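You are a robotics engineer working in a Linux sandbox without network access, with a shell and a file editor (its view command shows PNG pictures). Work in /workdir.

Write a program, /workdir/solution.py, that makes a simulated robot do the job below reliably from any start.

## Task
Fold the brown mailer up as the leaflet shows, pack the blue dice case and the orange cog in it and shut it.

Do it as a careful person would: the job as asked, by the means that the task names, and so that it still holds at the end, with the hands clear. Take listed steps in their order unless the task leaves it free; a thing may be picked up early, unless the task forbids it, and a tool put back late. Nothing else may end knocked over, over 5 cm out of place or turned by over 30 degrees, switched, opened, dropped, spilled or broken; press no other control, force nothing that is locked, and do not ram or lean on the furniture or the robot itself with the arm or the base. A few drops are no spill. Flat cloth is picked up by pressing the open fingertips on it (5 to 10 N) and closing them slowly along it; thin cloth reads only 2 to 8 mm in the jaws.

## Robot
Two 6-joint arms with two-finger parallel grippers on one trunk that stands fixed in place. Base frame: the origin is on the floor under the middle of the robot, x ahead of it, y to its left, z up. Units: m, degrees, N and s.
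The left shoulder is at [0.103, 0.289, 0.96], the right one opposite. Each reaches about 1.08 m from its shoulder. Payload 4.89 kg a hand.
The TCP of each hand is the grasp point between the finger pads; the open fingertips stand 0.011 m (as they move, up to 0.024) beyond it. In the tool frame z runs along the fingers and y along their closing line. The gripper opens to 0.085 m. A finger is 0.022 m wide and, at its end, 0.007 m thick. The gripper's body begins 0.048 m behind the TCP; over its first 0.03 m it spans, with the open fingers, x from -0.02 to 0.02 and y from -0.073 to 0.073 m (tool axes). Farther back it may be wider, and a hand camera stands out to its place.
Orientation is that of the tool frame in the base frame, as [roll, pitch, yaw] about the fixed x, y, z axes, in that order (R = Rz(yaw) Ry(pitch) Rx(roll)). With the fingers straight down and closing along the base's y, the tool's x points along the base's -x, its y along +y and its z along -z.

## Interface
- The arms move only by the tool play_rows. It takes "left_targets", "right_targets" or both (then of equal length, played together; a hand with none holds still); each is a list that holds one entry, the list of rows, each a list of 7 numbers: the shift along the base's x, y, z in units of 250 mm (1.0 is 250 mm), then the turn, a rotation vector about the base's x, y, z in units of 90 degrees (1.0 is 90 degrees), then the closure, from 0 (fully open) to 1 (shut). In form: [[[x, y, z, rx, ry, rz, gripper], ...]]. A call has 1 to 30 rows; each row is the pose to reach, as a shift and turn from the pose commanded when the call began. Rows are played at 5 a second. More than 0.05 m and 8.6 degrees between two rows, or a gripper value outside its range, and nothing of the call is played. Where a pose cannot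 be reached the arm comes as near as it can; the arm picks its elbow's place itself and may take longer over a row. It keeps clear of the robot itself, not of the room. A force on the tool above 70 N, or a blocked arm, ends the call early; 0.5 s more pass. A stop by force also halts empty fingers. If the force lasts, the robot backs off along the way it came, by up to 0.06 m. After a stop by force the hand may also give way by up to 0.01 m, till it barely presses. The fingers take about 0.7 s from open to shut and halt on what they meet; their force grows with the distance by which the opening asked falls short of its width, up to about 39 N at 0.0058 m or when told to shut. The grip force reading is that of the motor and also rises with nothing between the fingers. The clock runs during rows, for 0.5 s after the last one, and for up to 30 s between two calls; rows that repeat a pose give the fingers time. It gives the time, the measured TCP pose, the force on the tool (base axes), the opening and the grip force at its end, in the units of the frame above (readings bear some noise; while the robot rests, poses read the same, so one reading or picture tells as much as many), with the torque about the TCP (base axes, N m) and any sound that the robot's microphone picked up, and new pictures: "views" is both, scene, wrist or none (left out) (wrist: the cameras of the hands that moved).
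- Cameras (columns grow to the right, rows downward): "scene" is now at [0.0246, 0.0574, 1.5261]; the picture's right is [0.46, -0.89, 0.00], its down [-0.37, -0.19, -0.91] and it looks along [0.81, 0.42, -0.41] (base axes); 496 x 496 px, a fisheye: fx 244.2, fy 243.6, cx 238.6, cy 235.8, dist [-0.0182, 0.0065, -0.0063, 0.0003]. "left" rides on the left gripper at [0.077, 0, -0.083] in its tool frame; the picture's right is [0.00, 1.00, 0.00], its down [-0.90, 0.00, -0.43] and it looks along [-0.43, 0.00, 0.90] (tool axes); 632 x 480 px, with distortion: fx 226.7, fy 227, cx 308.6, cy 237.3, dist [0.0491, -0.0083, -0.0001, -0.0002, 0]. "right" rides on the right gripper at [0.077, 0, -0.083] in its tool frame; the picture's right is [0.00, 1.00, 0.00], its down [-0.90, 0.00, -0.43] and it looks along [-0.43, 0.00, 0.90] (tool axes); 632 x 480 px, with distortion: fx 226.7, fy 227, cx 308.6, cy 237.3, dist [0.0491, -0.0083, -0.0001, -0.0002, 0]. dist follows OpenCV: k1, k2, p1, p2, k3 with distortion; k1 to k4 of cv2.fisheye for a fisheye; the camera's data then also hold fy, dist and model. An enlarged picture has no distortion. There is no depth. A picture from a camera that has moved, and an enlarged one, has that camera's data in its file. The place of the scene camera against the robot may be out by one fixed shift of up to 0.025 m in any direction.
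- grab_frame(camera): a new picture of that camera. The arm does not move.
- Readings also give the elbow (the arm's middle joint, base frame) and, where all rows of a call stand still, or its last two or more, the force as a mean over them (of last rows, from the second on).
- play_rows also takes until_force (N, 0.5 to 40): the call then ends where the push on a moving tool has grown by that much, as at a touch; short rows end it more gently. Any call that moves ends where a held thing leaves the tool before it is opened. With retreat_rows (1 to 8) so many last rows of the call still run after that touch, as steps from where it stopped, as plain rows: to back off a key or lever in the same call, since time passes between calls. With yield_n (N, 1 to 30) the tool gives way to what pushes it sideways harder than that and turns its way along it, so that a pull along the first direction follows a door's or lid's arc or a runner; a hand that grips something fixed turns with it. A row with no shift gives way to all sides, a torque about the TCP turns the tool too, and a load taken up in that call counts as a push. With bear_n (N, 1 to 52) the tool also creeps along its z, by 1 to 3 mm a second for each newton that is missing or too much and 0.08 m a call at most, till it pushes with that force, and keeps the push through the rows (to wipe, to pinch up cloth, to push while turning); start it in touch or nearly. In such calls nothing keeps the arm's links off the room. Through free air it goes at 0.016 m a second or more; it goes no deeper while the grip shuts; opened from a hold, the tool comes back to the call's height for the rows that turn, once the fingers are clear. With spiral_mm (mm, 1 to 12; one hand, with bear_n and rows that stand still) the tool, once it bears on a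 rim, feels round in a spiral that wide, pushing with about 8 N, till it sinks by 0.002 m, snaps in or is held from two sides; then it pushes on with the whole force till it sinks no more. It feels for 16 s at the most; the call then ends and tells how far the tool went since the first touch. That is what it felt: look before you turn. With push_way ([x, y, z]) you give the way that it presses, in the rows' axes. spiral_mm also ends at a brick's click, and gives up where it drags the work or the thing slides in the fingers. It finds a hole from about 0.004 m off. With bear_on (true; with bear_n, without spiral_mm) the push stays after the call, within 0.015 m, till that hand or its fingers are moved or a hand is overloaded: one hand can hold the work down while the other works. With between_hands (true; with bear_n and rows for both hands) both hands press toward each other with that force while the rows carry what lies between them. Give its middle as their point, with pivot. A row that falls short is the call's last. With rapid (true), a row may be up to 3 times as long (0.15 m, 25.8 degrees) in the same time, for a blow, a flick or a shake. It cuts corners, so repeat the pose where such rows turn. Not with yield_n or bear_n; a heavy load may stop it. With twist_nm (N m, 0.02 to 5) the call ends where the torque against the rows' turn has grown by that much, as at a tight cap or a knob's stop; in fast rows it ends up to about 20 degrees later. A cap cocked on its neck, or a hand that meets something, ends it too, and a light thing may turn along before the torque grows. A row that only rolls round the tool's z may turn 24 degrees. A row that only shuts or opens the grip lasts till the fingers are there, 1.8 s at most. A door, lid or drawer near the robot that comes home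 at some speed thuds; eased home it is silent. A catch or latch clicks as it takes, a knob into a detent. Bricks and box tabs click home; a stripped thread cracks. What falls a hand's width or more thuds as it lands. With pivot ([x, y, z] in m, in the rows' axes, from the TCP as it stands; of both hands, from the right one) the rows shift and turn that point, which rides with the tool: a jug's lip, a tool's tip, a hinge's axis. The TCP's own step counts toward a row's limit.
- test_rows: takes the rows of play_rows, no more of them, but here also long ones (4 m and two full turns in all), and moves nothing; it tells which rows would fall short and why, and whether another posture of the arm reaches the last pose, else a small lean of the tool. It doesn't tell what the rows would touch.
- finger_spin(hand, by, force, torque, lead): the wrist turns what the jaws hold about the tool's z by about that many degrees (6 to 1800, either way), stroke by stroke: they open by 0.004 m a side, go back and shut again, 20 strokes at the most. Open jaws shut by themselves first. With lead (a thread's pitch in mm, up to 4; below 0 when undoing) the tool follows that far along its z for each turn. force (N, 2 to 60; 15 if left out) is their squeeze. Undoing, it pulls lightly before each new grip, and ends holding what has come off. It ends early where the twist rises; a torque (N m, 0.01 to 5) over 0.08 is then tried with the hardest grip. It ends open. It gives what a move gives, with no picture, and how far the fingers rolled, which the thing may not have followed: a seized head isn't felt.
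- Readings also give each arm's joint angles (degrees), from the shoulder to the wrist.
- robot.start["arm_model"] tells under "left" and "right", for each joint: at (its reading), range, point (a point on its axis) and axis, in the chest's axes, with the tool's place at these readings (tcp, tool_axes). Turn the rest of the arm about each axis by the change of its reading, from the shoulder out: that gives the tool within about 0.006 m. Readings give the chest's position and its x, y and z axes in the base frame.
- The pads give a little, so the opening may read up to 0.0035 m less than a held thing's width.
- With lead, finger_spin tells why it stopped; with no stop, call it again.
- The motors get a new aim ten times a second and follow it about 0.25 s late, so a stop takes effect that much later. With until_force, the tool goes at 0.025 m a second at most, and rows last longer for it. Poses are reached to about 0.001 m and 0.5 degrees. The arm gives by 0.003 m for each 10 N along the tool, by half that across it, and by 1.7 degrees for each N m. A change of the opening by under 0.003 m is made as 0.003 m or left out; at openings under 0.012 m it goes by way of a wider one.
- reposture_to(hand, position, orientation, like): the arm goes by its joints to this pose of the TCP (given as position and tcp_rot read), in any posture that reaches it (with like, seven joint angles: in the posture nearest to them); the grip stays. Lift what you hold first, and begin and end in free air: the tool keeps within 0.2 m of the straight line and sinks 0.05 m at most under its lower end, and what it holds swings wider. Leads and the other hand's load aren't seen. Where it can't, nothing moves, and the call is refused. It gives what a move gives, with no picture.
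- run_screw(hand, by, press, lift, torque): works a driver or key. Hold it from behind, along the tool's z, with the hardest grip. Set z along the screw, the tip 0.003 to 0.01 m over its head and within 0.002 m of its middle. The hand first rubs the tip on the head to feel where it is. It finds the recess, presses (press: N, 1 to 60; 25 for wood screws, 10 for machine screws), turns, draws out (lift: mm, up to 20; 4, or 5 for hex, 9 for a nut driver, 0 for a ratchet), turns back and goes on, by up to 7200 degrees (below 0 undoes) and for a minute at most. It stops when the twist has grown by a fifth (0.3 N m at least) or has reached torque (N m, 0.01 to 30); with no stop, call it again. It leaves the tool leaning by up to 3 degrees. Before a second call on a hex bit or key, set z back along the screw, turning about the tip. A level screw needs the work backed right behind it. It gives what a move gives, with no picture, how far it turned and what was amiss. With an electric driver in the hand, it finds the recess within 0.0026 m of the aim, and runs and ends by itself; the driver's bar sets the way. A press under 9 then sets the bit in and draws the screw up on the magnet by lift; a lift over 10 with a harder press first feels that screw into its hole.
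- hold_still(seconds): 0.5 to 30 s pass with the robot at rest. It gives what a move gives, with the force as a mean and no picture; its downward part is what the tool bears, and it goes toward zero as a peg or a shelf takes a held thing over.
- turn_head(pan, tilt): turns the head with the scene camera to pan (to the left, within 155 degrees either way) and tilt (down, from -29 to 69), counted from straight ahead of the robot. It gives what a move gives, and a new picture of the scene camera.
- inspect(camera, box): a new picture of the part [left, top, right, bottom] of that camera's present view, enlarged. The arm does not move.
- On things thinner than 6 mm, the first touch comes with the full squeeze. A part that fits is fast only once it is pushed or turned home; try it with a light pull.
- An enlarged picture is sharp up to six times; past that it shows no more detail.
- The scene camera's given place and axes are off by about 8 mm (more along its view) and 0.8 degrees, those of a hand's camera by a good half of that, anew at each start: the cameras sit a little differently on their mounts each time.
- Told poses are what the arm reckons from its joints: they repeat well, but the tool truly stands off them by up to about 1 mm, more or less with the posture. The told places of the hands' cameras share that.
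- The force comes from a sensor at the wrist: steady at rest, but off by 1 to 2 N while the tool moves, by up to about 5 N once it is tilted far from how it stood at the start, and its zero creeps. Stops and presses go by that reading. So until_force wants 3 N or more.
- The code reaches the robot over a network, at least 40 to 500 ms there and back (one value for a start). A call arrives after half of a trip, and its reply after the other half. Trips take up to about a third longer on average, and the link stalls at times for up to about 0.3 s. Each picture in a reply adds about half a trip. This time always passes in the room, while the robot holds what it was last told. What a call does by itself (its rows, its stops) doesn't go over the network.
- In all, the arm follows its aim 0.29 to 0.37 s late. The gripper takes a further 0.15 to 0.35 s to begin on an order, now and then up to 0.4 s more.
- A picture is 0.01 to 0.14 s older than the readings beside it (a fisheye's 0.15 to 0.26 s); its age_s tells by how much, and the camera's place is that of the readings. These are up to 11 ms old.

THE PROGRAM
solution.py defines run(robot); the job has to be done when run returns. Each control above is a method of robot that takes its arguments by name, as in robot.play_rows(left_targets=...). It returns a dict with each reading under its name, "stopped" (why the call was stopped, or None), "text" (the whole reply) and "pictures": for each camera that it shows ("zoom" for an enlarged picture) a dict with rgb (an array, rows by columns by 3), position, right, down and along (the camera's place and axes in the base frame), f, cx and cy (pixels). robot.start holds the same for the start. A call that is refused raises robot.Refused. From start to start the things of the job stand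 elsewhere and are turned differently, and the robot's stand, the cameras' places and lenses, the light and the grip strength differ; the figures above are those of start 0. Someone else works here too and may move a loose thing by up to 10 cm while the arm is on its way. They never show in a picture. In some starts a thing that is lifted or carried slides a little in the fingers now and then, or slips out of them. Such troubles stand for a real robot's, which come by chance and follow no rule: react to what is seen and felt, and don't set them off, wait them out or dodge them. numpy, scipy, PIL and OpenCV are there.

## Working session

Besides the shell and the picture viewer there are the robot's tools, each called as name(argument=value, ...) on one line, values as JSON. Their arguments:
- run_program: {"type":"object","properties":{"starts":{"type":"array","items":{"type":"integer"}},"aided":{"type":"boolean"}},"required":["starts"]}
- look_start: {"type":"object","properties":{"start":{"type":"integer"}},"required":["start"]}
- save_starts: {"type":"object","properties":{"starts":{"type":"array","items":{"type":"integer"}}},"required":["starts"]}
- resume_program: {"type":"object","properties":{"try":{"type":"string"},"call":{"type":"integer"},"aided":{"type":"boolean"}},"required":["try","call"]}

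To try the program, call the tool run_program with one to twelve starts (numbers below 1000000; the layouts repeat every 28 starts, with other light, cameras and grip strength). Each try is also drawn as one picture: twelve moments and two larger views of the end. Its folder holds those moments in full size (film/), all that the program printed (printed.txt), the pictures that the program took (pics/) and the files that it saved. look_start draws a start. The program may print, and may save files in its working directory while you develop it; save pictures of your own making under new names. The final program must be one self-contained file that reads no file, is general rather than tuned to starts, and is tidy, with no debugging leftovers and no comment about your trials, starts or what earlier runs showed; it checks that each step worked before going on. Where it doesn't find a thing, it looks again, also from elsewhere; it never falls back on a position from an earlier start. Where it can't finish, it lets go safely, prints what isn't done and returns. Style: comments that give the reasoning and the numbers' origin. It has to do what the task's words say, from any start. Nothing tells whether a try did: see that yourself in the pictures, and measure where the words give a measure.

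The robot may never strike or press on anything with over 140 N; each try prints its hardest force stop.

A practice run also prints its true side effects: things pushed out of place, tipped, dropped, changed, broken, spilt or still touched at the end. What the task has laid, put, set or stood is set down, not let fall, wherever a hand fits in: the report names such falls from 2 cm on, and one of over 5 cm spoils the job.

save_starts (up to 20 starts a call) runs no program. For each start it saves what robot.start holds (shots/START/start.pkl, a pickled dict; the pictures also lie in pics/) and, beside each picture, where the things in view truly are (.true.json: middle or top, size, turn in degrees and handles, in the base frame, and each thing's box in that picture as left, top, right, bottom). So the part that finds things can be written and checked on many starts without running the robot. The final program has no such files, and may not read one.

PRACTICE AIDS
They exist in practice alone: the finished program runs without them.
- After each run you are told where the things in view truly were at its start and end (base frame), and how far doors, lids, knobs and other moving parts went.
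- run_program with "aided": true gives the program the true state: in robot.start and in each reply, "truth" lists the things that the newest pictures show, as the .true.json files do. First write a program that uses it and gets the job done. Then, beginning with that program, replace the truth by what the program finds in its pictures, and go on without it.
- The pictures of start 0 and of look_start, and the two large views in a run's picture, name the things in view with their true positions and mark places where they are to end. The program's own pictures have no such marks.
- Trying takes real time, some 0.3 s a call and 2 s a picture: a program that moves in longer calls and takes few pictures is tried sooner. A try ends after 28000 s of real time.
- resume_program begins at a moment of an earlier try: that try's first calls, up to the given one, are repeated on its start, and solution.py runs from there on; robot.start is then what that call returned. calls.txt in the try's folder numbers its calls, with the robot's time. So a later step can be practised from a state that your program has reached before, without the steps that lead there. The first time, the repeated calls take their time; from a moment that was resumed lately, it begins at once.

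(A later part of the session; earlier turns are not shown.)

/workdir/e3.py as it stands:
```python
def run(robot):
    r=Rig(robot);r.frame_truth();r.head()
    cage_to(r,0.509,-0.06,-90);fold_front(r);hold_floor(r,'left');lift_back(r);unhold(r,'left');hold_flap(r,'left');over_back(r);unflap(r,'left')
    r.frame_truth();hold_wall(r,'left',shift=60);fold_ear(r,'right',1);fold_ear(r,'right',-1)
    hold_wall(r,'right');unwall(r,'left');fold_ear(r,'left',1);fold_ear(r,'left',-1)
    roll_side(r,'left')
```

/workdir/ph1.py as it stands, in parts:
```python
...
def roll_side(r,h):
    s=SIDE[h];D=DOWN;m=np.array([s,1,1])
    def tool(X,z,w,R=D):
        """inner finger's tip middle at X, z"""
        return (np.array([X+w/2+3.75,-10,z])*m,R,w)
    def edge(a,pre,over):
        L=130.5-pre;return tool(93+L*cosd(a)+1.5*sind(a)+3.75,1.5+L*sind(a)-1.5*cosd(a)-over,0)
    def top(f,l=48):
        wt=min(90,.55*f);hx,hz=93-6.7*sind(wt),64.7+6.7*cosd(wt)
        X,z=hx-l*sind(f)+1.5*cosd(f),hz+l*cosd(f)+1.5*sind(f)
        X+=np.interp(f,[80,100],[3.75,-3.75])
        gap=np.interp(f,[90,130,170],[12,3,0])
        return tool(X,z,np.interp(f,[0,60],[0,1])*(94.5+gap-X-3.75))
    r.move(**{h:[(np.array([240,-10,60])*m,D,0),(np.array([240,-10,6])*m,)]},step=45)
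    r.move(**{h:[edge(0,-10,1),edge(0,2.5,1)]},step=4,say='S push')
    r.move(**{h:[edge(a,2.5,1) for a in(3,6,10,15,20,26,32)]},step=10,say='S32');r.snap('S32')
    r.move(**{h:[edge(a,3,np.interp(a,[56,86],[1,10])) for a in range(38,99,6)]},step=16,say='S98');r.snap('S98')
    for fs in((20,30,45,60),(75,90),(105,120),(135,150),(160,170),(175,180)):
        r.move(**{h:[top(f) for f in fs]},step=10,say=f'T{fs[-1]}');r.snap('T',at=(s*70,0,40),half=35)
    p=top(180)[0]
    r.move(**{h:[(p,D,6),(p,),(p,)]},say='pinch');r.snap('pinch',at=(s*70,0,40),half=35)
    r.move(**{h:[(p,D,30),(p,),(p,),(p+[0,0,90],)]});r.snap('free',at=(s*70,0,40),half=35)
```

```bash
cd /workdir; cat model.py; cat t.py; cat mk.sh
```

```text
"""offline geometry: blank, gripper, arm (mm)"""
import numpy as np, cv2, pickle
from scipy.spatial.transform import Rotation as Rot
def mir(p,sx=1,sy=1): return [(x*sx,y*sy) for x,y in p]
def sym(p): return list(p)+[(-x,y) for x,y in p[::-1]]
def symy(p): return list(p)+[(x,-y) for x,y in p[::-1]]
EAR=[(90,57),(134,57.5),(138,61),(138,99.5),(113,112.5),(90,114)]
WING=[(82,117.5),(91,119),(100,123),(110,130),(118,137),(127,148),(135.5,163),(135.5,195),(82,213.5)]
# name:(parent,pivot,axis,polygon)
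P={'floor':(None,None,None,[(93,-54),(93,54),(-93,54),(-93,-54)]),
 'FW':('floor',(0,-54),(-1,0),sym([(90,-54),(90,-116.7),(10.5,-116.7),(8,-110),(3,-106.5)])),
 'BW':('floor',(0,54),(1,0),sym([(90,54),(90,117)])),
 'L':('BW',(0,117),(1,0),sym([(82,117),(82,221.4)])),
 'TF':('L',(0,221.4),(1,0),sym([(77,221.4),(77,258),(74.5,267),(68,274.5),(58,277.3)]))}
for n,s in(('R',1),('L',-1)):
    ax=(0,-s)
    P[n+'FE']=('FW',(90*s,0),ax,mir(EAR,s,-1));P[n+'BE']=('BW',(90*s,0),ax,mir(EAR,s,1))
    P[n+'LW']=('L',(82*s,0),ax,mir(WING,s))
    P[n+'OW']=('floor',(93*s,0),ax,mir(symy([(93,55.5),(156.2,55.5)]),s))
    P[n+'WT']=(n+'OW',(156.2*s,0),ax,mir(symy([(156.2,51),(162.9,51)]),s))
    P[n+'IW']=(n+'WT',(162.9*s,0),ax,mir(symy([(162.9,51),(223.5,48),(223.5,38),(227,36),(227,20),(223.5,18)]),s))
def fk(A):
    T={}
    for n,(par,piv,ax,poly) in P.items():
        if par is None: T[n]=(np.eye(3),np.zeros(3));continue
        R=Rot.from_rotvec(np.array([ax[0],ax[1],0.])*np.radians(A.get(n,0))).as_matrix();c=np.array([piv[0],piv[1],1.5])
        Rp,tp=T[par];T[n]=(Rp@R,tp+Rp@(c-R@c))
    return T
def poly3(A,z=1.5):
    T=fk(A);return {n:np.c_[np.array(P[n][3],float),np.full(len(P[n][3]),z)]@T[n][0].T+T[n][1] for n in P}
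def sd2(poly,q):
    poly=np.array(poly,float);a=poly;b=np.roll(poly,-1,0);e=b-a
    w=q[:,None]-a;t=np.clip((w*e).sum(-1)/(e*e).sum(-1),0,1);d=np.linalg.norm(w-t[...,None]*e,axis=-1).min(1)
    c=((a[:,1]>q[:,1:2])!=(b[:,1]>q[:,1:2]))&(q[:,0:1]<e[:,0]*(q[:,1:2]-a[:,1])/np.where(e[:,1]==0,1e-9,e[:,1])+a[:,0])
    return np.where(c.sum(1)%2,-d,d)
def pdist(A,pts):
    T=fk(A);out={}
    for n in P:
        q=(pts-T[n][1])@T[n][0];dz=np.abs(q[:,2]-1.5)-1.5
        m=dz<40
        d=np.full(len(q),99.)
        if m.any():
            a=sd2(P[n][3],q[m,:2]);b=dz[m]
            d[m]=np.hypot(np.maximum(a,0),np.maximum(b,0))+np.minimum(np.maximum(a,b),0)
        out[n]=d
    return out
def tip_len(w): return 11+np.sqrt(57.5**2-(37-(85-w)/2)**2)-44
def _box(c,h,R=np.eye(3),s=3.0):
    g=[np.linspace(-a,a,max(2,int(np.ceil(2*a/s))+1)) for a in h]
    G=np.stack(np.meshgrid(*g,indexing='ij'),-1).reshape(-1,3)
    G=G[(np.abs(np.abs(G)-np.array(h))<1e-6).any(1)]
    return G@R.T+c
def _link(a,b,hx,r,s=4):
    a=np.array([0,*a]);b=np.array([0,*b]);d=b-a;L=np.linalg.norm(d);z=d/L;x=np.array([1.,0,0])
    return _box((a+b)/2,(hx,r,L/2+r*0.7),np.c_[x,np.cross(z,x),z],s)
def _cyl(z0,z1,r):
    t=np.linspace(0,2*np.pi,40,endpoint=False);return np.array([(r*np.cos(a),r*np.sin(a),z) for z in np.arange(z0,z1+.1,6) for a in t])
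_C={}
def gripper(w):
    """dict part->points, tool frame with origin at the finger tips"""
    w=round(w)
    if w in _C: return _C[w]
    G={};e=tip_len(w)-11;y=w/2;B=149.4+e
    for n,s in(('+',1),('-',-1)):
        m=np.array([1,s,1])
        G['pad'+n]=_box((0,y+3.75,-18.75),(11,3.75,18.75),s=2)*m
        G['fin'+n]=np.r_[_box((0,y+10.5,-25),(7,3,19)),_link((y+7.7,-44.5),(y+25.7,-51),13.5,6)]*m
        G['spr'+n]=_link((y+7.7,-44.5),(13.2,60.9-B),19.5,6)*m
        k=(85-w)/85*0.8;kn=(30.6+31.7*np.cos(k-.119),54.9+31.7*np.sin(k-.119)-B)
        G['cpl'+n]=np.r_[_link((y+25.7,-51),kn,13.5,6),_link(kn,(30.6,54.9-B),13.5,6)]*m
    G['base']=np.r_[_box((0,0,60-B),(24,40,16),s=5),_cyl(-B-60,45-B,39)]
    G['cam']=np.r_[_box((77,0,138.4-83-B-8),(14,14,14),s=5),_link((0,0),(0,1),1,1)*0+(40,0,20-B),_box((55,0,32-B),(20,5,8),s=5)]
    _C[w]=G;return G
def hand_pts(tip,R,w): return {k:R.apply(v)+tip for k,v in gripper(w).items()}
def clear(A,tip,R,w,lim=4):
    H=hand_pts(np.array(tip,float),R,w);names=list(H);pts=np.concatenate([H[k] for k in names]);idx=np.concatenate([[i]*len(H[k]) for i,k in enumerate(names)])
    D=pdist(A,pts);D['table']=pts[:,2];out=[]
    for n,d in D.items():
        for i,k in enumerate(names):
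            v=d[idx==i].min()
            if v<lim: out.append((round(float(v),1),k,n))
    return sorted(out)
# ---- arm
_S=pickle.load(open('/workdir/shots/0/start.pkl','rb'))['arm_model']
J=[0,1,3,4,5,6]
def arm_fk(h,q):
    M=_S[h];R=np.eye(3);t=np.zeros(3);pts=[];axs=[]
    for k,j in enumerate(J):
        c=np.array(M['point'][j])*1000+[0,0,960];a=np.array(M['axis'][j]);a=a/np.linalg.norm(a)
        pts.append(R@c+t);axs.append(R@a)
        r=Rot.from_rotvec(a*np.radians(q[k]-M['at'][j])).as_matrix();t=t+R@(c-r@c);R=R@r
    return R@(np.array(M['tcp'])*1000+[0,0,960])+t,R@np.array(M['tool_axes']).T,np.array(pts),np.array(axs)
LIM=np.array([_S['left']['range'][j] for j in J])
def arm_ik(h,p,R,q):
    q=np.array(q,float)
    for it in range(60):
        t,r,pts,ax=arm_fk(h,q);e=np.r_[(p-t)/300,Rot.from_matrix(R@r.T).as_rotvec()]
        if np.linalg.norm(e)<1e-4: break
        Jm=np.r_[np.cross(ax,t-pts).T/300,ax.T];dq=np.linalg.solve(Jm.T@Jm+1e-4*np.eye(6),Jm.T@e)
        q=np.clip(q+np.degrees(dq*min(1,0.3/np.abs(dq).max())),LIM[:,0],LIM[:,1])
    return q,np.linalg.norm(e)*300
def draw(A,hands,az=-60,el=30,size=500,scale=1.1,c=(0,20,60),label=''):
    a,e=np.radians([az,el]);v=np.array([np.cos(a)*np.cos(e),np.sin(a)*np.cos(e),np.sin(e)]);r=np.array([-np.sin(a),np.cos(a),0]);u=np.cross(v,r)
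    im=np.full((size,size,3),240,np.uint8);pts=[];col=[]
    T=fk(A)
    for n in P:
        poly=np.array(P[n][3],float);lo,hi=poly.min(0),poly.max(0)
        g=np.stack(np.meshgrid(np.arange(lo[0],hi[0],.9),np.arange(lo[1],hi[1],.9)),-1).reshape(-1,2);d=sd2(poly,g);g=g[d<0];d=d[d<0]
        pts.append(np.c_[g,np.full(len(g),1.5)]@T[n][0].T+T[n][1]);sh=.65+.35*abs(T[n][0][:,2]@[.3,.5,.81])
        col.append(np.where((d>-1.2)[:,None],[60,40,20],np.array([200,160,110])*sh))
    for tip,R,w in hands:
        for k,p in hand_pts(np.array(tip,float),R,w).items():
            pts.append(p);col.append(np.tile({'pad':(0,160,255),'cam':(255,0,0),'bas':(90,90,90)}.get(k[:3],(20,20,20)),(len(p),1)))
    pts=np.concatenate(pts)-c;col=np.concatenate(col);o=np.argsort(pts@v)
    x=(size/2+pts@r*scale).astype(int)[o];y=(size/2-pts@u*scale).astype(int)[o];col=col[o];m=(x>0)&(y>0)&(x<size-1)&(y<size-1)
    X=np.stack([x[m],x[m]+1,x[m],x[m]+1],1).ravel();Y=np.stack([y[m],y[m],y[m]+1,y[m]+1],1).ravel();im[Y,X]=np.repeat(col[m],4,0)
    cv2.putText(im,label,(5,15),0,.5,(0,0,0));return im
import sur,time,sys
exec(open('solution.py').read())
t=time.time()
S=sur.Sur(o=(0.642,-0.033),quiet='q' in sys.argv)
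run(S)
print(time.time()-t)
S.film(size=320,scale=.65,cols=5,c=(0,50,70))
#!/bin/bash
cat lib.py "$@" > solution.py; python3 -m py_compile solution.py
```

```bash
cd /workdir; cat sur.py; cat opt.py; cat cam.py; cat mont.py; ls runs; cat start0/pics/000_scene.json | head -50
```

```text
"""My own surrogate of the cell, built from measured numbers; same calls as the robot."""
import numpy as np, mujoco, sys
from scipy.spatial.transform import Rotation as Rot
import model as M
LONG={'FW':'front wall','BW':'back wall','L':'lid','TF':'tuck flap'}
for a,b in(('L','left'),('R','right')):
    for k,v in dict(FE='front ear',BE='back ear',LW='lid wing',OW='outer wall',WT='wall top',IW='inner wall').items(): LONG[a+k]=b+' '+v
LEN={'FW':180,'BW':180,'L':164,'TF':154,'FE':57,'BE':57,'LW':96,'OW':111,'WT':102,'IW':102}
RANGE={'WT':(-20,95),'IW':(-20,95)}
def key(n): return n if n in LEN else n[1:]
def mesh(name,poly,piv):
    v=[(x-piv[0],y-piv[1],z) for x,y in poly for z in(-1.5,1.5)]
    return f'<mesh name="{name}" vertex="{" ".join(f"{c/1000:.5f}" for p in v for c in p)}"/>'
def rect(x0,x1,y0,y1): return [(x0,y0),(x1,y0),(x1,y1),(x0,y1)]
def build(o,yaw,edge,mu):
    meshes=[]
    def body(n):
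        par,piv,ax,poly=M.P[n];piv=piv or(0,0);pp=(M.P[par][1] or(0,0)) if par else None
        s=-1 if n[0]=='L' and n!='L' else 1
        polys=[poly]
        if n=='floor': polys=[rect(-84.3,84.3,-54,54)]+[M.mir(rect(*a),t) for t in(1,-1) for a in((89,93,-54,54),(84.3,89,40,54),(84.3,89,-54,-40),(84.3,89,-17,17))]
        if n=='FW': polys=[rect(-90,90,-116.7,-54)]
        if n[1:]=='IW': polys=[M.mir(M.symy([(162.9,51),(223,48)]),s)]
        if n[1:]=='OW': polys=[poly]
        g=''
        for i,p in enumerate(polys):
            meshes.append(mesh(f'{n}{i}',p,piv));g+=f'<geom name="{n}.{i}" class="card" type="mesh" mesh="{n}{i}"/>'
        if par is None: head=f'<body name="{n}" pos="{o[0]} {o[1]} 0.7415" euler="0 0 {yaw}"><freejoint/>'
        else:
            lo,hi=RANGE.get(key(n),(-120,178))
            head=f'<body name="{n}" pos="{(piv[0]-pp[0])/1000} {(piv[1]-pp[1])/1000} 0"><joint name="{n}" axis="{ax[0]} {ax[1]} 0" armature="5e-5" damping="0.004" stiffness="1" range="{lo} {hi}" solreflimit="0.003 1" solimplimit="0.99 0.999 0.001"/>'
        return head+g+''.join(body(c) for c in M.P if M.P[c][0]==n)+'</body>'
    card=body('floor')
    hands=''
    for h,ct,ca in(('left',2,5),('right',4,3)):
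        G=lambda n,t,size,pos='0.001 0 0',c='hand',ex='euler="1 0 0"':f'<geom name="{h}.{n}" class="{c}" contype="{ct}" conaffinity="{ca}" type="{t}" size="{size}" pos="{pos}" {ex}/>'
        s=f'<body name="{h}" gravcomp="1"><inertial pos="0 0 0" mass="0.3" diaginertia="0.003 0.003 0.003"/>'
        s+=''.join(f'<joint name="{h}{a}" type="slide" axis="{v}" stiffness="2600" damping="45"/>' for a,v in(('x','1 0 0'),('y','0 1 0'),('z','0 0 1')))
        s+=f'<joint name="{h}b" type="ball" stiffness="34" damping="0.5"/>'
        s+=G('palm','box','0.024 0.04 0.016','0 0 -0.0784',ex='')+G('base','cylinder','0.039 0.09','0 0 -0.183',ex='')+G('cam','box','0.014 0.014 0.014','0.077 0 -0.091',ex='')+G('stalk','box','0.02 0.005 0.008','0.055 0 -0.106',ex='')
        for n,sg in(('+',1),('-',-1)):
            s+=G('spr'+n,'box','0.0195 0.006 0.031')+G('cpl'+n,'box','0.0135 0.006 0.028')+G('drv'+n,'box','0.0135 0.006 0.02')
            s+=f'<body name="{h}f{n}" gravcomp="1" pos="0 0 0.011"><inertial pos="0 0 0" mass="0.1" diaginertia="1e-4 1e-4 1e-4"/><joint name="{h}f{n}" type="slide" axis="0 {sg} 0" damping="60" range="0 0.043"/>'
            s+=G('pad'+n,'box','0.011 0.00375 0.01875',f'0 {sg*.00375} -0.01875','pad','')+G('fin'+n,'box','0.007 0.003 0.019',f'0 {sg*.0105} -0.025',ex='')+G('fol'+n,'box','0.0135 0.015 0.008',f'0 {sg*.0167} -0.048',ex='')+'</body>'
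        hands+=s+'</body>'
    return f'''<mujoco><option timestep="0.001" integrator="implicitfast" cone="elliptic" impratio="10"><flag midphase="disable"/></option>
<default><geom solref="0.003 1" solimp="0.97 0.995 0.001"/><default class="card"><geom density="170" friction="{mu['card']}" contype="1" conaffinity="7"/></default>
<default class="hand"><geom friction="{mu['hand']}" priority="1"/></default><default class="pad"><geom friction="{mu['pad']}" priority="2"/></default></default>
<asset>{''.join(meshes)}</asset><worldbody><geom name="table" type="box" size="0.4 0.7 0.02" pos="{edge+0.4} 0 0.72" friction="{mu['table']}" priority="1" contype="1" conaffinity="7"/>{card}{hands}</worldbody>
<contact><exclude body1="BW" body2="LLW"/><exclude body1="BW" body2="RLW"/></contact><equality>{''.join(f'<joint joint1="{h}f+" joint2="{h}f-" solref="0.003 1" solimp="0.99 0.999 0.001"/>' for h in('left','right'))}</equality>
<actuator>{''.join(f'<position name="{h}{n}" joint="{h}f{n}" kp="13000" forcerange="-39 39"/>' for h in('left','right') for n in '+-')}</actuator></mujoco>'''
class Refused(Exception): pass
class Sur:
    Refused=Refused
    def __init__(s,o=(0.522,-0.05),yaw=-90,edge=0.447,my=0.27,mu=None,folded=None,err=(0,0,0),quiet=False,vary=None):
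        mu=dict(dict(card=.4,table=.65,pad=.7,hand=.6),**(mu or{}));s.quiet=quiet
        s.m=m=mujoco.MjModel.from_xml_string(build(o,yaw,edge,mu));s.d=d=mujoco.MjData(m);s.err=err
        s.N=list(LONG);s.ja=np.array([m.joint(n).qposadr[0] for n in s.N]);s.ji=np.array([m.joint(n).id for n in s.N])
        s.My=np.array([my*LEN[key(n)]/180*(vary or{}).get(n,1) for n in s.N]);s.mx=np.full(len(s.N),11.3);s.rest=np.zeros(len(s.N))
        for n,(mx,rest,now) in (folded or{}).items(): i=s.N.index(n);s.mx[i]=mx;s.rest[i]=rest;d.qpos[s.ja[i]]=np.radians(now)
        s.p={'left':np.array([.5,.35,1.05]),'right':np.array([.5,-.35,1.05])};s.R={h:Rot.from_euler('xyz',[180,0,180],degrees=True) for h in s.p};s.w={h:.085 for h in s.p};s.wa=dict(s.w);s.wg={h:-1 for h in s.p}
        s.q={'left':np.array([-10,10,100,110,90,-10.]),'right':np.array([-10,10,100,110,90,-10.])}
        for h in s.p:
            a=m.joint(h+'x').qposadr[0];d.qpos[a:a+3]=s.p[h];d.qpos[a+3:a+7]=s.R[h].as_quat(scalar_first=True);d.qpos[a+7:a+9]=.0425
            s.q[h],_=M.arm_ik(h,s.p[h]*1000,s.R[h].as_matrix(),s.q[h])
        s.shots=[];s.log={};s.latch=None;s.wait(.1);s.start=s.reply()
    def aim(s,h,p,R,w,dt):
        m=s.m;a=m.joint(h+'x').qposadr[0];m.qpos_spring[a:a+3]=p;m.qpos_spring[a+3:a+7]=R.as_quat(scalar_first=True)
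        s.wa[h]+=np.clip(w-s.wa[h],-.12*dt,.12*dt);i=m.actuator(h+'+').id;s.d.ctrl[i:i+2]=s.wa[h]/2
        W=float(np.clip(s.d.qpos[a+7:a+9].sum()*1000,0,85))
        if abs(W-s.wg[h])>.02:
            s.wg[h]=W;e=M.tip_len(W);y=W/2;k=(85-W)/85*.8;kn=(30.6+31.7*np.cos(k-.119),54.9+31.7*np.sin(k-.119)-138.4)
            for n,sg in(('+',1),('-',-1)):
                m.body_pos[m.body(f'{h}f{n}').id,2]=e/1000
                for g,A,B in(('spr',(y+7.7,e-44.5),(13.2,60.9-138.4)),('cpl',(y+25.7,e-51),kn),('drv',kn,(30.6,54.9-138.4))):
                    i=m.geom(f'{h}.{g}{n}').id;m.geom_pos[i]=(0,sg*(A[0]+B[0])/2000,(A[1]+B[1])/2000);t=np.arctan2(-sg*(A[0]-B[0]),A[1]-B[1]);m.geom_quat[i]=(np.cos(t/2),np.sin(t/2),0,0)
    def tick(s,n=10):
        th=np.degrees(s.d.qpos[s.ja]);s.mx=np.maximum(s.mx,np.abs(th));e=.425*s.mx+6.5
        s.rest=np.clip(s.rest,th-e,th+e);s.m.qpos_spring[s.ja]=np.radians(s.rest);s.m.jnt_stiffness[s.ji]=s.My/np.radians(e)
        if s.latch: s.latch(s)
        mujoco.mj_step(s.m,s.d,n)
    def note(s):
        f=np.zeros(6);acc={}
        for i,c in enumerate(s.d.contact):
            a,b=sorted(s.m.geom(g).name for g in c.geom)
            ha,hb=[x.startswith(('left','right')) for x in(a,b)]
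            if not(ha or hb) and 'table' in(a,b): continue
            if ha and hb and a[:4]==b[:4]: continue
            mujoco.mj_contactForce(s.m,s.d,i,f);k=tuple(x[0]+x[x.index('.'):] if hh else x.split('.')[0] for x,hh in((a,ha),(b,hb)));acc[k]=acc.get(k,0)+f[0]
        for k,v in acc.items(): s.log[k]=max(s.log.get(k,0),v)
    def wait(s,t):
        for i in range(int(t*100)):
            for h in s.p: s.aim(h,s.p[h],s.R[h],s.w[h],.01)
            s.tick()
    def pose(s,h):
        a=s.m.joint(h+'x').qposadr[0];return s.d.qpos[a:a+3].copy(),Rot.from_quat(s.d.qpos[a+3:a+7],scalar_first=True),s.d.qpos[a+7:a+9].sum()
    def F(s,h):
        a=s.m.joint(h+'x').dofadr[0];return s.d.qfrc_constraint[a:a+3].copy()
    def angles(s): return {n:float(np.degrees(s.d.qpos[a])) for n,a in zip(s.N,s.ja)}
    def reply(s,stopped=None):
        o={'stopped':stopped,'text':stopped or 'time_s','time_s':round(s.d.time,1),'pictures':{'scene':dict(position=np.array([0,0,1.5]),right=np.array([0,-1.,0]),down=np.array([-1.,0,0]),along=np.array([0,0,-1.]),f=244,fy=244,cx=240,cy=240,dist=[0]*4)}}
        for h in s.p:
            p,R,w=s.pose(h);a=s.m.joint(h+'x').dofadr[0]
            o.update({h+'_position':list(p),h+'_tcp_rot':list(R.as_euler('xyz',degrees=True)),h+'_contact_force':list(s.F(h)),h+'_moment':list(R.apply(s.d.qfrc_constraint[a+3:a+6])),h+'_grip_width':w,h+'_grasp_force':abs(s.d.actuator_force[s.m.actuator(h+'+').id]),h+'_joint angles':list(np.insert(s.q[h],2,0))})
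        R=Rot.from_quat(s.d.qpos[3:7],scalar_first=True)
        o['truth']=[dict(name='brown mailer',centre=list(s.d.qpos[:3]+[s.err[0]/1000,s.err[1]/1000,0]),yaw=round(R.as_euler('xyz',degrees=True)[2]+s.err[2],1),tilt=round(float(np.degrees(np.arccos(min(1,R.as_matrix()[2,2])))),1))]+[dict(name='brown mailer '+LONG[n],now=v) for n,v in s.angles().items()]
        return o
    def play_rows(s,left_targets=None,right_targets=None,until_force=None,bear_n=None,push_way=None,bear_on=False,views=None,**kw):
        rows={h:np.array(r[0]) for h,r in(('left',left_targets),('right',right_targets)) if r is not None};s.log={}
        p0={h:s.p[h].copy() for h in rows};R0=dict(s.R);F0={h:s.F(h) for h in rows};creep={h:np.zeros(3) for h in rows};stop=None;warn=set()
        n=len(next(iter(rows.values())));assert n<=30
        for i in range(n+1):
            seg={}
            for h,r in rows.items():
                a=r[i-1] if i else np.r_[np.zeros(6),1-s.w[h]/.085];b=r[min(i,n-1)]
                Ra,Rb=[Rot.from_rotvec(x[3:6]*np.pi/2)*R0[h] for x in(a,b)];w=(Rb*Ra.inv()).as_rotvec();seg[h]=(a,b,Ra,w)
                if np.linalg.norm(b[:3]-a[:3])>.2001 or np.degrees(np.linalg.norm(w))>8.61: raise Refused('row too long')
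                s.q[h],e=M.arm_ik(h,(p0[h]+b[:3]*.25)*1000,Rb.as_matrix(),s.q[h])
                if e>1: warn.add(f'{h} unreachable')
                if s.q[h][2]<15: warn.add(f'{h} near stretched')
                if abs(np.sin(np.radians(s.q[h][4])))<.25: warn.add(f'{h} near wrist singularity')
            T=.5 if i==n else .2
            if until_force: T=max([T]+[np.linalg.norm(b[:3]-a[:3])*.25/.025 for a,b,_,_ in seg.values()])
            if i<n and all(np.allclose(a[:6],b[:6]) for a,b,_,_ in seg.values()): T=max([T]+[abs(a[6]-b[6])*.7 for a,b,_,_ in seg.values()])
            K=int(round(T*100))
            for k in range(1,K+1):
                for h,(a,b,Ra,w) in seg.items():
                    t=k/K;s.R[h]=Rot.from_rotvec(w*t)*Ra;s.w[h]=(1-b[6])*.085
                    if bear_n:
                        u=np.array(push_way,float) if push_way is not None else s.R[h].apply([0,0,1]);u/=np.linalg.norm(u)
                        creep[h]+=u*np.clip((bear_n+s.F(h)@u)*.002,-.025,.025)*.01
                    s.p[h]=p0[h]+(a[:3]+(b[:3]-a[:3])*t)*.25+creep[h]
                for h in s.p: s.aim(h,s.p[h],s.R[h],s.w[h],.01)
                s.tick()
                if k%5==0: s.note()
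                for h,(a,b,_,_) in seg.items():
                    dv=b[:3]-a[:3];L=np.linalg.norm(dv)
                    if np.linalg.norm(s.F(h))>70 and not bear_n: stop='force above 70 N'
                    if until_force and L>1e-6 and -(s.F(h)-F0[h])@dv/L>until_force: stop='the force on the tool changed by as much as was asked'
                if stop: break
            if stop:
                for h in rows: s.p[h]=s.pose(h)[0]
                s.wait(.5);break
        if not s.quiet: print('      ~',' '.join(f'{a}/{b}:{v:.0f}' for (a,b),v in sorted(s.log.items()) if v>.3),*warn)
        return s.reply(stop)
    def hold_still(s,seconds): s.wait(seconds);return s.reply()
    def turn_head(s,**k): return s.reply()
    def inspect(s,**k):
        R=Rot.from_quat(s.d.qpos[3:7],scalar_first=True);o=s.d.qpos[:3]-R.apply([0,0,.0015]);H=[]
        for h in s.p:
            p,r,w=s.pose(h);w=float(np.clip(w*1000,0,85));H.append((R.inv().apply(p-o)*1000+(R.inv()*r).apply([0,0,M.tip_len(w)]),R.inv()*r,w))
        s.shots.append((s.angles(),H));return s.reply()
    def film(s,out='/tmp/m.png',cols=4,idx=None,**kw):
        from PIL import Image
        ims=[M.draw(*s.shots[i],label=str(i),**kw) for i in (idx or range(len(s.shots)))]
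        while len(ims)%cols: ims.append(ims[0]*0)
        Image.fromarray(np.vstack([np.hstack(ims[i:i+cols]) for i in range(0,len(ims),cols)])).save(out)
"""offline: clearance of the hand against the card, for choosing tool attitudes"""
import numpy as np, model as M
from scipy.spatial import ConvexHull, cKDTree
exec(open('/workdir/lib.py').read());exec(open('/workdir/ph1.py').read())
HP={}
for n,(par,piv,ax,poly) in M.P.items(): HP[n]=ConvexHull(np.array(poly,float)).equations.astype(np.float32)
_G={}
def hand(w):
    w=round(w)
    if w not in _G:
        G=M.gripper(w);pts=[];nm=[]
        for k,v in G.items():
            keep=set(ConvexHull(v,qhull_options='QJ').vertices.tolist()) if k[:3] in('pad','cam') else set()
            keep=[i for i in keep][:0]
            _,i=np.unique(np.floor(v/(5 if k[:3]=='pad' else 9)),axis=0,return_inverse=True);i=i.ravel()
            c=v.mean(0);d=np.linalg.norm((v-c)/(np.ptp(v,axis=0)+1e-6),axis=1)
            o=np.lexsort((-d,i));first=np.r_[True,i[o][1:]!=i[o][:-1]];u=v[o[first]]
            pts.append(u);nm+=[k]*len(u)
        _G[w]=(np.concatenate(pts).astype(np.float32),np.array(nm))
    return _G[w]
def panel_d(T,n,P):
    q=(P-T[n][1].astype(np.float32))@T[n][0].astype(np.float32)
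    a=(q[...,:2]@HP[n][:,:2].T+HP[n][:,2]).max(-1);b=np.abs(q[...,2]-1.5)-1.5
    return np.hypot(np.maximum(a,0),np.maximum(b,0))+np.minimum(np.maximum(a,b),0)
def score(T,tip,R,w,soft=(),other=None,names=None,why=False,flat=('table',),free=25):
    """least clearance; parts in soft may be touched by the tip (scaled by distance from the tip)"""
    H,nm=hand(w);P=(H@R.as_matrix().T+tip).astype(np.float32);t=-H[:,2];best=(99,None,None)
    for n in list(names or M.P)+['table']:
        d=P[:,2] if n=='table' else panel_d(T,n,P)
        if n in soft: d=np.where(t<12,99,d*np.maximum(1,45/np.maximum(t,1)))
        elif n in flat: d=np.where(t<free,99,d)
        i=d.argmin()
        if d[i]<best[0]: best=(float(d[i]),n,nm[i])
    if other is not None:
        d=other.query(P,distance_upper_bound=60)[0]-15;i=d.argmin()
        if d[i]<best[0]: best=(float(d[i]),'other',nm[i])
    return best if why else best[0]
def tree(tip,R,w):
    H=np.r_[hand(w)[0],M._cyl(-300,-200,55)];return cKDTree(H@R.as_matrix().T+tip)
def search(f,x0,sig,it=60,pop=24,seed=0):
    rng=np.random.default_rng(seed);x=np.array(x0,float);sig=np.ones_like(x)*sig;best=(f(x),x.copy())
    for i in range(it):
        X=x+rng.normal(size=(pop,len(x)))*sig;v=np.array([f(a) for a in X]);o=np.argsort(-v)[:pop//4]
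        if v[o[0]]>best[0]: best=(v[o[0]],X[o[0]].copy())
        sig=.8*sig+.2*np.sqrt(((X[o]-x)**2).mean(0));x=X[o].mean(0)
    return best
import numpy as np, json, cv2
from PIL import Image
def load(path):
    c=json.load(open(path.replace('.png','.json')))
    for k in ('position','right','down','along'): c[k]=np.array(c[k])
    c['rgb']=np.array(Image.open(path).convert('RGB'))
    return c
def project(c,P):
    P=np.asarray(P,float)-c['position']
    x=P@c['right'];y=P@c['down'];z=P@c['along']
    d=c.get('dist');m=c.get('model')
    if m=='fisheye':
        r=np.hypot(x,y);th=np.arctan2(r,z)
        td=th*(1+d[0]*th**2+d[1]*th**4+d[2]*th**6+d[3]*th**8)
        s=td/np.maximum(r,1e-9);u=x*s;v=y*s
    else:
        u=x/z;v=y/z
        if d is not None:
            r2=u*u+v*v;k=1+d[0]*r2+d[1]*r2**2+d[4]*r2**3
            u,v=u*k+2*d[2]*u*v+d[3]*(r2+2*u*u),v*k+d[2]*(r2+2*v*v)+2*d[3]*u*v
    return np.stack([u*c['f']+c['cx'],v*c.get('fy',c['f'])+c['cy']],-1)
def rect(c,centre,yaw,z,xr,yr,res):
    xs=np.arange(xr[0],xr[1],res);ys=np.arange(yr[1],yr[0],-res)
    X,Y=np.meshgrid(xs,ys);a=np.radians(yaw)
    P=np.stack([centre[0]+X*np.cos(a)-Y*np.sin(a),centre[1]+X*np.sin(a)+Y*np.cos(a),X*0+z],-1)
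    uv=project(c,P).astype(np.float32)
    return cv2.remap(c['rgb'],uv[...,0],uv[...,1],cv2.INTER_CUBIC)
import sys
from PIL import Image, ImageDraw
import os
def mont(files,cols=3,out='/tmp/m.png',w=None):
    ims=[Image.open(f).convert('RGB') for f in files]
    if w: ims=[i.resize((w,int(i.size[1]*w/i.size[0])),Image.LANCZOS) for i in ims]
    W=max(i.size[0] for i in ims);H=max(i.size[1] for i in ims)
    rows=(len(ims)+cols-1)//cols
    m=Image.new('RGB',(W*cols,H*rows))
    d=ImageDraw.Draw(m)
    for k,(i,f) in enumerate(zip(ims,files)):
        m.paste(i,(W*(k%cols),H*(k//cols))); d.text((W*(k%cols)+3,H*(k//cols)+3),os.path.basename(f),fill=(255,255,0))
    m.save(out)
if __name__=='__main__':
    a=sys.argv[1:]
    mont(a[3:],int(a[1]),a[0],int(a[2]) or None)
003_start0
004_start0
005_start0
006_start5
007_start5
008_start5
009_start5
010_start5
011_start5
012_start13
012_start3
012_start5
{"position": [0.0246, 0.0574, 1.5261], "right": [0.4609, -0.8875, 0.0], "down": [-0.3656, -0.1899, -0.9112], "along": [0.8086, 0.4199, -0.412], "f": 244.2, "cx": 238.6, "cy": 235.8, "fy": 243.6, "dist": [-0.0182, 0.0065, -0.0063, 0.0003], "model": "fisheye", "age_s": 0.174}
```

View /workdir/start0/pics/000_scene.png

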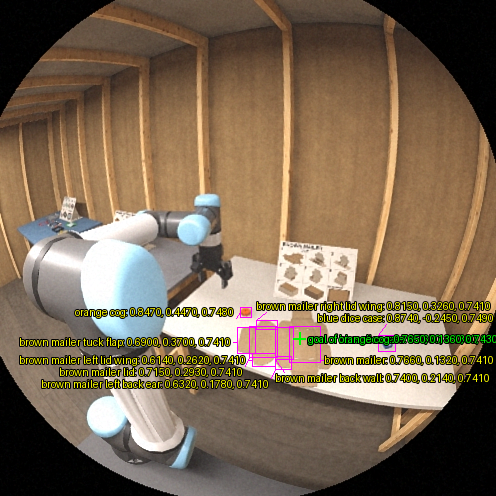

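```bash
cd /workdir; sed -i "s/edge(0,2.5,1)\]},step=4,say='S push'/edge(0,5,1)]},step=4,say='S push'/; s/\[edge(a,2.5,1) for a in(3,6,10,15,20,26,32)\]/[edge(a,5,1) for a in(3,6,10,15,20,26,32)]/; s/\[edge(a,3,np.interp/[edge(a,5,np.interp/" ph1.py; ./mk.sh ph1.py e3.py; python3 t.py | tail -42
```

```text
      ~ FW/r.pad+:22 FW/r.pad-:31 floor/r.pad-:22
      ~ FW/r.pad+:21 FW/r.pad-:29 LFE/l.fin-:4 LFE/l.pad+:2 LFE/l.pad-:4 floor/r.pad-:21
ear90 t=133.8 | l tip [-102.9, -21.6, 33.1] F [-3.4, -1.6, 0.2] w -0.2
  # ear90 BW=83 FW=90 LBE=88 LFE=89 L=9 RBE=90 RFE=90 [([1.0, 0.0, 2.0], np.float64(-91.6), 0.1)]
      ~ FW/r.pad+:24 FW/r.pad-:28 LFE/l.fin-:4 LFE/l.pad-:3 floor/r.pad-:21
ear180 t=135.5 | l tip [-60.1, -34.3, 33.0] F [-1.3, 2.0, 0.0] w -0.1
  # ear180 BW=83 FW=90 LBE=88 LFE=167 L=9 RBE=90 RFE=90 [([1.0, -1.0, 2.0], np.float64(-90.9), 0.1)]
      ~ FW/r.pad+:21 FW/r.pad-:19 LFE/l.fin-:2 LFE/l.pad-:2 floor/r.pad-:16
  # ear rest BW=83 FW=90 LBE=88 LFE=90 L=9 RBE=90 RFE=90 [([1.0, -1.0, 2.0], np.float64(-90.9), 0.1)]
      ~ FW/r.pad+:21 FW/r.pad-:19 floor/r.pad-:15
      ~ FW/r.pad+:21 FW/r.pad-:19 LIW/l.pad-:7 floor/r.pad-:22 l.pad+/table:2 l.pad-/table:6
S push t=140.6 | l tip [-229.1, -10.0, 0.0] F [-7.7, 0.1, 2.6] w -0.5
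      ~ FW/r.pad+:21 FW/r.pad-:19 LIW/l.pad-:8 floor/r.pad-:22
S32 t=143.3 | l tip [-209.7, -10.0, 66.2] F [-4.8, 0.1, 1.3] w -0.3
  # S32 BW=83 FW=90 LBE=88 LFE=90 LIW=9 LOW=22 LWT=10 L=9 RBE=90 RFE=90 [([1.0, -1.0, 2.0], np.float64(-90.9), 0.1)]
      ~ FW/r.pad+:21 FW/r.pad-:19 LIW/l.fin-:4 LIW/l.pad-:6 floor/r.pad-:22
S98 t=146.0 | l tip [-84.9, -10.2, 117.2] F [-1.0, -0.5, 3.2] w -0.1
  # S98 BW=83 FW=90 LBE=88 LFE=90 LIW=10 LOW=79 LWT=30 L=9 RBE=90 RFE=90 [([1.0, -1.0, 2.0], np.float64(-90.9), 0.1)]
      ~ FW/r.pad+:21 FW/r.pad-:19 LBE/LOW:1 LFE/LOW:2 LIW/l.fin-:3 LIW/l.pad-:3 floor/r.pad-:14
T60 t=147.5 | l tip [-81.3, -10.2, 96.8] F [-0.2, -0.6, 3.1] w 50.5
  # T BW=83 FW=90 LBE=90 LFE=90 LIW=10 LOW=88 LWT=50 L=9 RBE=90 RFE=90 [([1.0, -1.0, 2.0], np.float64(-90.9), 0.1)]
      ~ FW/r.pad+:21 FW/r.pad-:19 LIW/l.pad-:3 floor/r.pad-:14
T90 t=148.8 | l tip [-75.1, -10.3, 71.5] F [-0.2, -0.9, 2.6] w 62.8
  # T BW=83 FW=90 LBE=89 LFE=90 LIW=10 LOW=87 LWT=78 L=9 RBE=90 RFE=90 [([1.0, -1.0, 2.0], np.float64(-90.9), 0.1)]
      ~ FW/r.pad+:21 FW/r.pad-:19 LIW/l.pad-:4 floor/r.pad-:22
T120 t=150.1 | l tip [-72.0, -10.3, 46.1] F [0.2, -0.8, 3.6] w 55.2
  # T BW=83 FW=90 LBE=90 LFE=90 LIW=21 LOW=89 LWT=95 L=9 RBE=90 RFE=90 [([1.0, -1.0, 2.0], np.float64(-90.9), 0.1)]
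      ~ FW/r.pad+:20 FW/r.pad-:19 LBE/LIW:3 LBE/LOW:1 LIW/l.pad-:4 LOW/l.pad+:4 floor/r.pad-:15
T150 t=151.2 | l tip [-77.8, -10.0, 26.0] F [1.8, -0.1, 3.2] w 35.1
  # T BW=83 FW=90 LBE=90 LFE=90 LIW=54 LOW=88 LWT=95 L=9 RBE=90 RFE=90 [([1.0, -1.0, 2.0], np.float64(-90.9), 0.1)]
      ~ FW/r.pad+:20 FW/r.pad-:19 LBE/LIW:3 LBE/LOW:1 LFE/LOW:0 LIW/l.pad-:4 LOW/l.pad+:4 floor/r.pad-:14
T170 t=152.1 | l tip [-85.0, -10.0, 19.0] F [1.1, -0.1, 3.3] w 18.4
  # T BW=83 FW=90 LBE=90 LFE=90 LIW=75 LOW=89 LWT=95 L=9 RBE=90 RFE=90 [([1.0, -1.0, 2.0], np.float64(-90.9), 0.1)]
      ~ FW/r.pad+:20 FW/r.pad-:19 LBE/LIW:1 LBE/LOW:2 LFE/LIW:1 LIW/l.pad-:3 LOW/l.pad+:4 floor/r.pad-:22
T180 t=153.0 | l tip [-88.8, -10.0, 17.6] F [2.0, -0.1, 2.5] w 10.1
  # T BW=83 FW=90 LBE=90 LFE=90 LIW=85 LOW=89 LWT=95 L=9 RBE=90 RFE=90 [([1.0, -1.0, 2.0], np.float64(-90.9), 0.1)]
      ~ FW/r.pad+:20 FW/r.pad-:19 LBE/LIW:5 LBE/LOW:1 LFE/LIW:6 LFE/LOW:6 LIW/l.pad-:24 LOW/l.pad+:22 floor/r.pad-:15
pinch t=154.1 | l tip [-89.2, -10.0, 17.4] F [4.1, -0.1, 2.0] w 9.2
  # pinch BW=83 FW=90 LBE=90 LFE=90 LIW=86 LOW=89 LWT=95 L=9 RBE=90 RFE=90 [([1.0, -1.0, 2.0], np.float64(-90.9), 0.1)]
      ~ FW/r.pad+:20 FW/r.pad-:19 LBE/LIW:8 LBE/LOW:4 LFE/LIW:1 LIW/l.pad-:6 LOW/l.pad+:4 floor/r.pad-:15
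  # free BW=83 FW=90 LBE=88 LFE=90 LIW=43 LOW=45 LWT=48 L=9 RBE=90 RFE=90 [([1.0, -1.0, 2.0], np.float64(-90.9), 0.1)]
39.160330057144165
```

run_program(starts=[5], aided=true)

```text
start 5: the program ran to its end; ended at 205 s after 104 calls; force stops 0; side effects: pm box front is still touched; picture: runs/013_start5/film.png
truly, at the start (base frame, m): brown mailer middle [0.642, -0.033, 0.741], turned -90.0 degrees; blue dice case middle [0.807, -0.295, 0.749], turned -178.0 degrees; brown mailer inside top [0.646, -0.033, 0.743], turned -90.0 degrees; orange cog middle [0.825, 0.233, 0.748], turned 151.0 degrees; brown mailer right inner wall middle [0.641, -0.227, 0.741], turned to 0.0 degrees (shut 90.0, open 0.0); brown mailer right wall top middle [0.641, -0.193, 0.741], turned to 0.0 degrees (shut 90.0, open 0.0); brown mailer right back ear middle [0.726, -0.147, 0.741], turned to 0.0 degrees (shut 90.0, open 0.0); brown mailer right outer wall middle [0.641, -0.158, 0.741], turned to -0.0 degrees (shut 90.0, open 0.0); brown mailer right lid wing middle [0.811, -0.138, 0.741], turned to 0.0 degrees (shut 90.0, open 0.0); brown mailer right front ear middle [0.557, -0.146, 0.741], turned to -0.0 degrees (shut 90.0, open 0.0); brown mailer left inner wall middle [0.642, 0.161, 0.741], turned to 0.0 degrees (shut 90.0, open 0.0); brown mailer left wall top middle [0.642, 0.127, 0.741], turned to 0.0 degrees (shut 90.0, open 0.0); brown mailer left outer wall middle [0.642, 0.092, 0.741], turned to -0.0 degrees (shut 90.0, open 0.0); brown mailer left front ear middle [0.558, 0.081, 0.741], turned to -0.0 degrees (shut 90.0, open 0.0); brown mailer left back ear middle [0.726, 0.081, 0.741], turned to 0.0 degrees (shut 90.0, open 0.0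); brown mailer back wall middle [0.727, -0.033, 0.741], turned to -0.0 degrees (shut 90.0, open 0.0)
truly, at the end (base frame, m): brown mailer middle [0.572, -0.057, 0.742], turned -89.0 degrees; blue dice case middle [0.807, -0.295, 0.749], turned -178.0 degrees; brown mailer inside top [0.576, -0.057, 0.743], turned -89.0 degrees; orange cog middle [0.825, 0.233, 0.748], turned 151.0 degrees; brown mailer front wall middle [0.518, -0.058, 0.773], turned to 89.6 degrees (shut 90.0, open 0.0); brown mailer right front ear middle [0.544, -0.148, 0.772], turned to 87.8 degrees (shut 90.0, open 0.0); brown mailer left front ear middle [0.54, 0.032, 0.772], turned to 90.4 degrees (shut 90.0, open 0.0); brown mailer right outer wall middle [0.575, -0.182, 0.742], turned to 0.0 degrees (shut 90.0, open 0.0); brown mailer right wall top middle [0.576, -0.217, 0.742], turned to 0.0 degrees (shut 90.0, open 0.0); brown mailer left outer wall middle [0.57, 0.068, 0.742], turned to 0.0 degrees (shut 90.0, open 0.0); brown mailer left wall top middle [0.569, 0.103, 0.742], turned to 2.7 degrees (shut 90.0, open 0.0); brown mailer back wall middle [0.658, -0.055, 0.742], turned to -0.0 degrees (shut 90.0, open 0.0); brown mailer right back ear middle [0.659, -0.169, 0.742], turned to 0.0 degrees (shut 90.0, open 0.0); brown mailer right inner wall middle [0.576, -0.251, 0.742], turned to 0.0 degrees (shut 90.0, open 0.0); brown mailer left back ear middle [0.654, 0.059, 0.742], turned to 0.3 degrees (shut 90.0, open 0.0); brown mailer left inner wall middle [0.568, 0.137, 0.742], turned to -1.6 degrees (shut 90.0, open 0.0)
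truly, parts that move: brown mailer right inner wall turns from 90 (shut) to 0 (open) degrees: 0 at the start, 0 to 0 on the way, 0 at the end; brown mailer right wall top turns from 90 (shut) to 0 (open) degrees: 0 at the start, 0 to 0 on the way, 0 at the end; brown mailer right back ear turns from 90 (shut) to 0 (open) degrees: 0 at the start, 0 to 0.1 on the way, 0 at the end; brown mailer right outer wall turns from 90 (shut) to 0 (open) degrees: -0 at the start, -0.1 to 0.9 on the way, 0 at the end; brown mailer right lid wing turns from 90 (shut) to 0 (open) degrees: 0 at the start, 0 to 0.1 on the way, 0 at the end; brown mailer right front ear turns from 90 (shut) to 0 (open) degrees: -0 at the start, -46.4 to 167.7 on the way, 87.8 at the end; brown mailer left inner wall turns from 90 (shut) to 0 (open) degrees: 0 at the start, -1.6 to 0.3 on the way, -1.6 at the end; brown mailer left wall top turns from 90 (shut) to 0 (open) degrees: 0 at the start, -0.1 to 2.7 on the way, 2.7 at the end
0], -89.0, 0)]
  # ear rest FW=90 LFE=-26 RFE=-26 [([-1.0, 0.0, 2.0], -89.0, 0)]
ear90 t=124.4 | r tip [102.0, -20.0, 32.3] F [2.0, 1.2, -1.9] w 0.0
  # ear90 FW=90 LFE=-26 RFE=89 [([-1.0, 0.0, 2.0], -89.0, 0)]
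ear180 t=126.8 | r tip [60.1, -34.0, 32.8] F [1.7, 1.2, -1.4] w 0.0
  # ear180 FW=90 LFE=-26 RFE=168 [([-1.0, 0.0, 2.0], -89.0, 0)]
  # ear rest FW=90 LFE=-26 RFE=88 [([-1.0, 0.0, 2.0], -89.0, 0)]
holdw t=139.1 | r tip [38.3, -53.1, 8.6] F [2.6, -5.9, 23.5] w 2.8
ear90 t=156.0 | l tip [-101.5, 22.7, 16.7] F [0.2, 1.4, 1.3] w 0.0
  # ear90 FW=90 LFE=-26 RFE=88 [([-1.0, 1.0, 2.0], -89.0, 0)]
ear180 t=159.4 | l tip [-58.5, 39.0, 14.3] F [-1.7, 1.2, 0.3] w 0.0
  # ear180 FW=90 LFE=-26 RFE=88 [([-1.0, 1.0, 2.0], -89.0, 0)]
  # ear rest FW=90 LFE=-26 RFE=88 [([-1.0, 1.0, 2.0], -89.0, 0)]
ear90 t=170.6 | l tip [-101.6, -20.9, 32.1] F [-1.4, -0.3, -0.1] w 0.0
  # ear90 FW=90 LFE=93 RFE=88 [([-1.0, 2.0, 2.0], -89.0, 0)]
ear180 t=173.0 | l tip [-59.3, -34.5, 32.3] F [-1.4, 2.1, 0.2] w 0.0
  # ear180 FW=90 LFE=172 RFE=88 [([-1.0, 2.0, 2.0], -89.0, 0)]
  # ear rest FW=90 LFE=90 RFE=88 [([-1.0, 2.0, 2.0], -89.0, 0)]
S push t=180.0 | l tip [-231.2, -9.2, -1.0] F [-16.6, 2.9, 3.8] w 0.0
S32 t=183.1 | l tip [-207.3, -9.4, 64.5] F [-0.1, 0.0, 0.0] w 0.0
  # S32 FW=90 LFE=90 LIW=-2 LWT=3 RFE=88 [([0.0, 2.0, 2.0], -89.0, 0)]
S98 t=186.5 | l tip [-84.0, -10.5, 114.9] F [0.0, 1.0, 0.1] w 0.0
  # S98 FW=90 LFE=90 LIW=-2 LWT=3 RFE=88 [([0.0, 2.0, 2.0], -89.0, 0)]
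T60 t=188.8 | l tip [-81.2, -9.9, 95.0] F [0.3, 0.7, 1.0] w 50.4
  # T FW=90 LFE=90 LIW=-2 LWT=3 RFE=88 [([0.0, 2.0, 2.0], -89.0, 0)]
T90 t=190.8 | l tip [-74.2, -10.3, 69.4] F [-0.4, 0.8, -0.1] w 62.6
  # T FW=90 LFE=90 LIW=-2 LWT=3 RFE=88 [([0.0, 2.0, 2.0], -89.0, 0)]
T120 t=193.5 | l tip [-71.5, -9.8, 43.6] F [-0.9, 1.2, 0.2] w 54.9
  # T FW=90 LFE=90 LIW=-2 LWT=3 RFE=88 [([0.0, 2.0, 2.0], -89.0, 0)]
T150 t=195.3 | l tip [-77.7, -9.7, 23.8] F [-0.9, 1.0, 0.0] w 34.7
  # T FW=90 LFE=90 LIW=-2 LWT=3 RFE=88 [([0.0, 2.0, 2.0], -89.0, 0)]
T170 t=197.0 | l tip [-84.7, -9.8, 17.3] F [-0.3, 0.8, 0.2] w 17.5
  # T FW=90 LFE=90 LIW=-2 LWT=3 RFE=88 [([0.0, 2.0, 2.0], -89.0, 0)]
T180 t=199.3 | l tip [-89.5, -10.0, 15.8] F [0.1, 0.8, -0.1] w 9.1
  # T FW=90 LFE=90 LIW=-2 LWT=3 RFE=88 [([0.0, 2.0, 2.0], -89.0, 0)]
pinch t=201.8 | l tip [-89.4, -9.5, 16.4] F [-0.1, 0.6, -0.2] w 6.6
  # pinch FW=90 LFE=90 LIW=-2 LWT=3 RFE=88 [([0.0, 2.0, 2.0], -89.0, 0)]
  # free FW=90 LFE=90 LIW=-2 LWT=3 RFE=88 [([0.0, 2.0, 2.0], -89.0, 0)]
```

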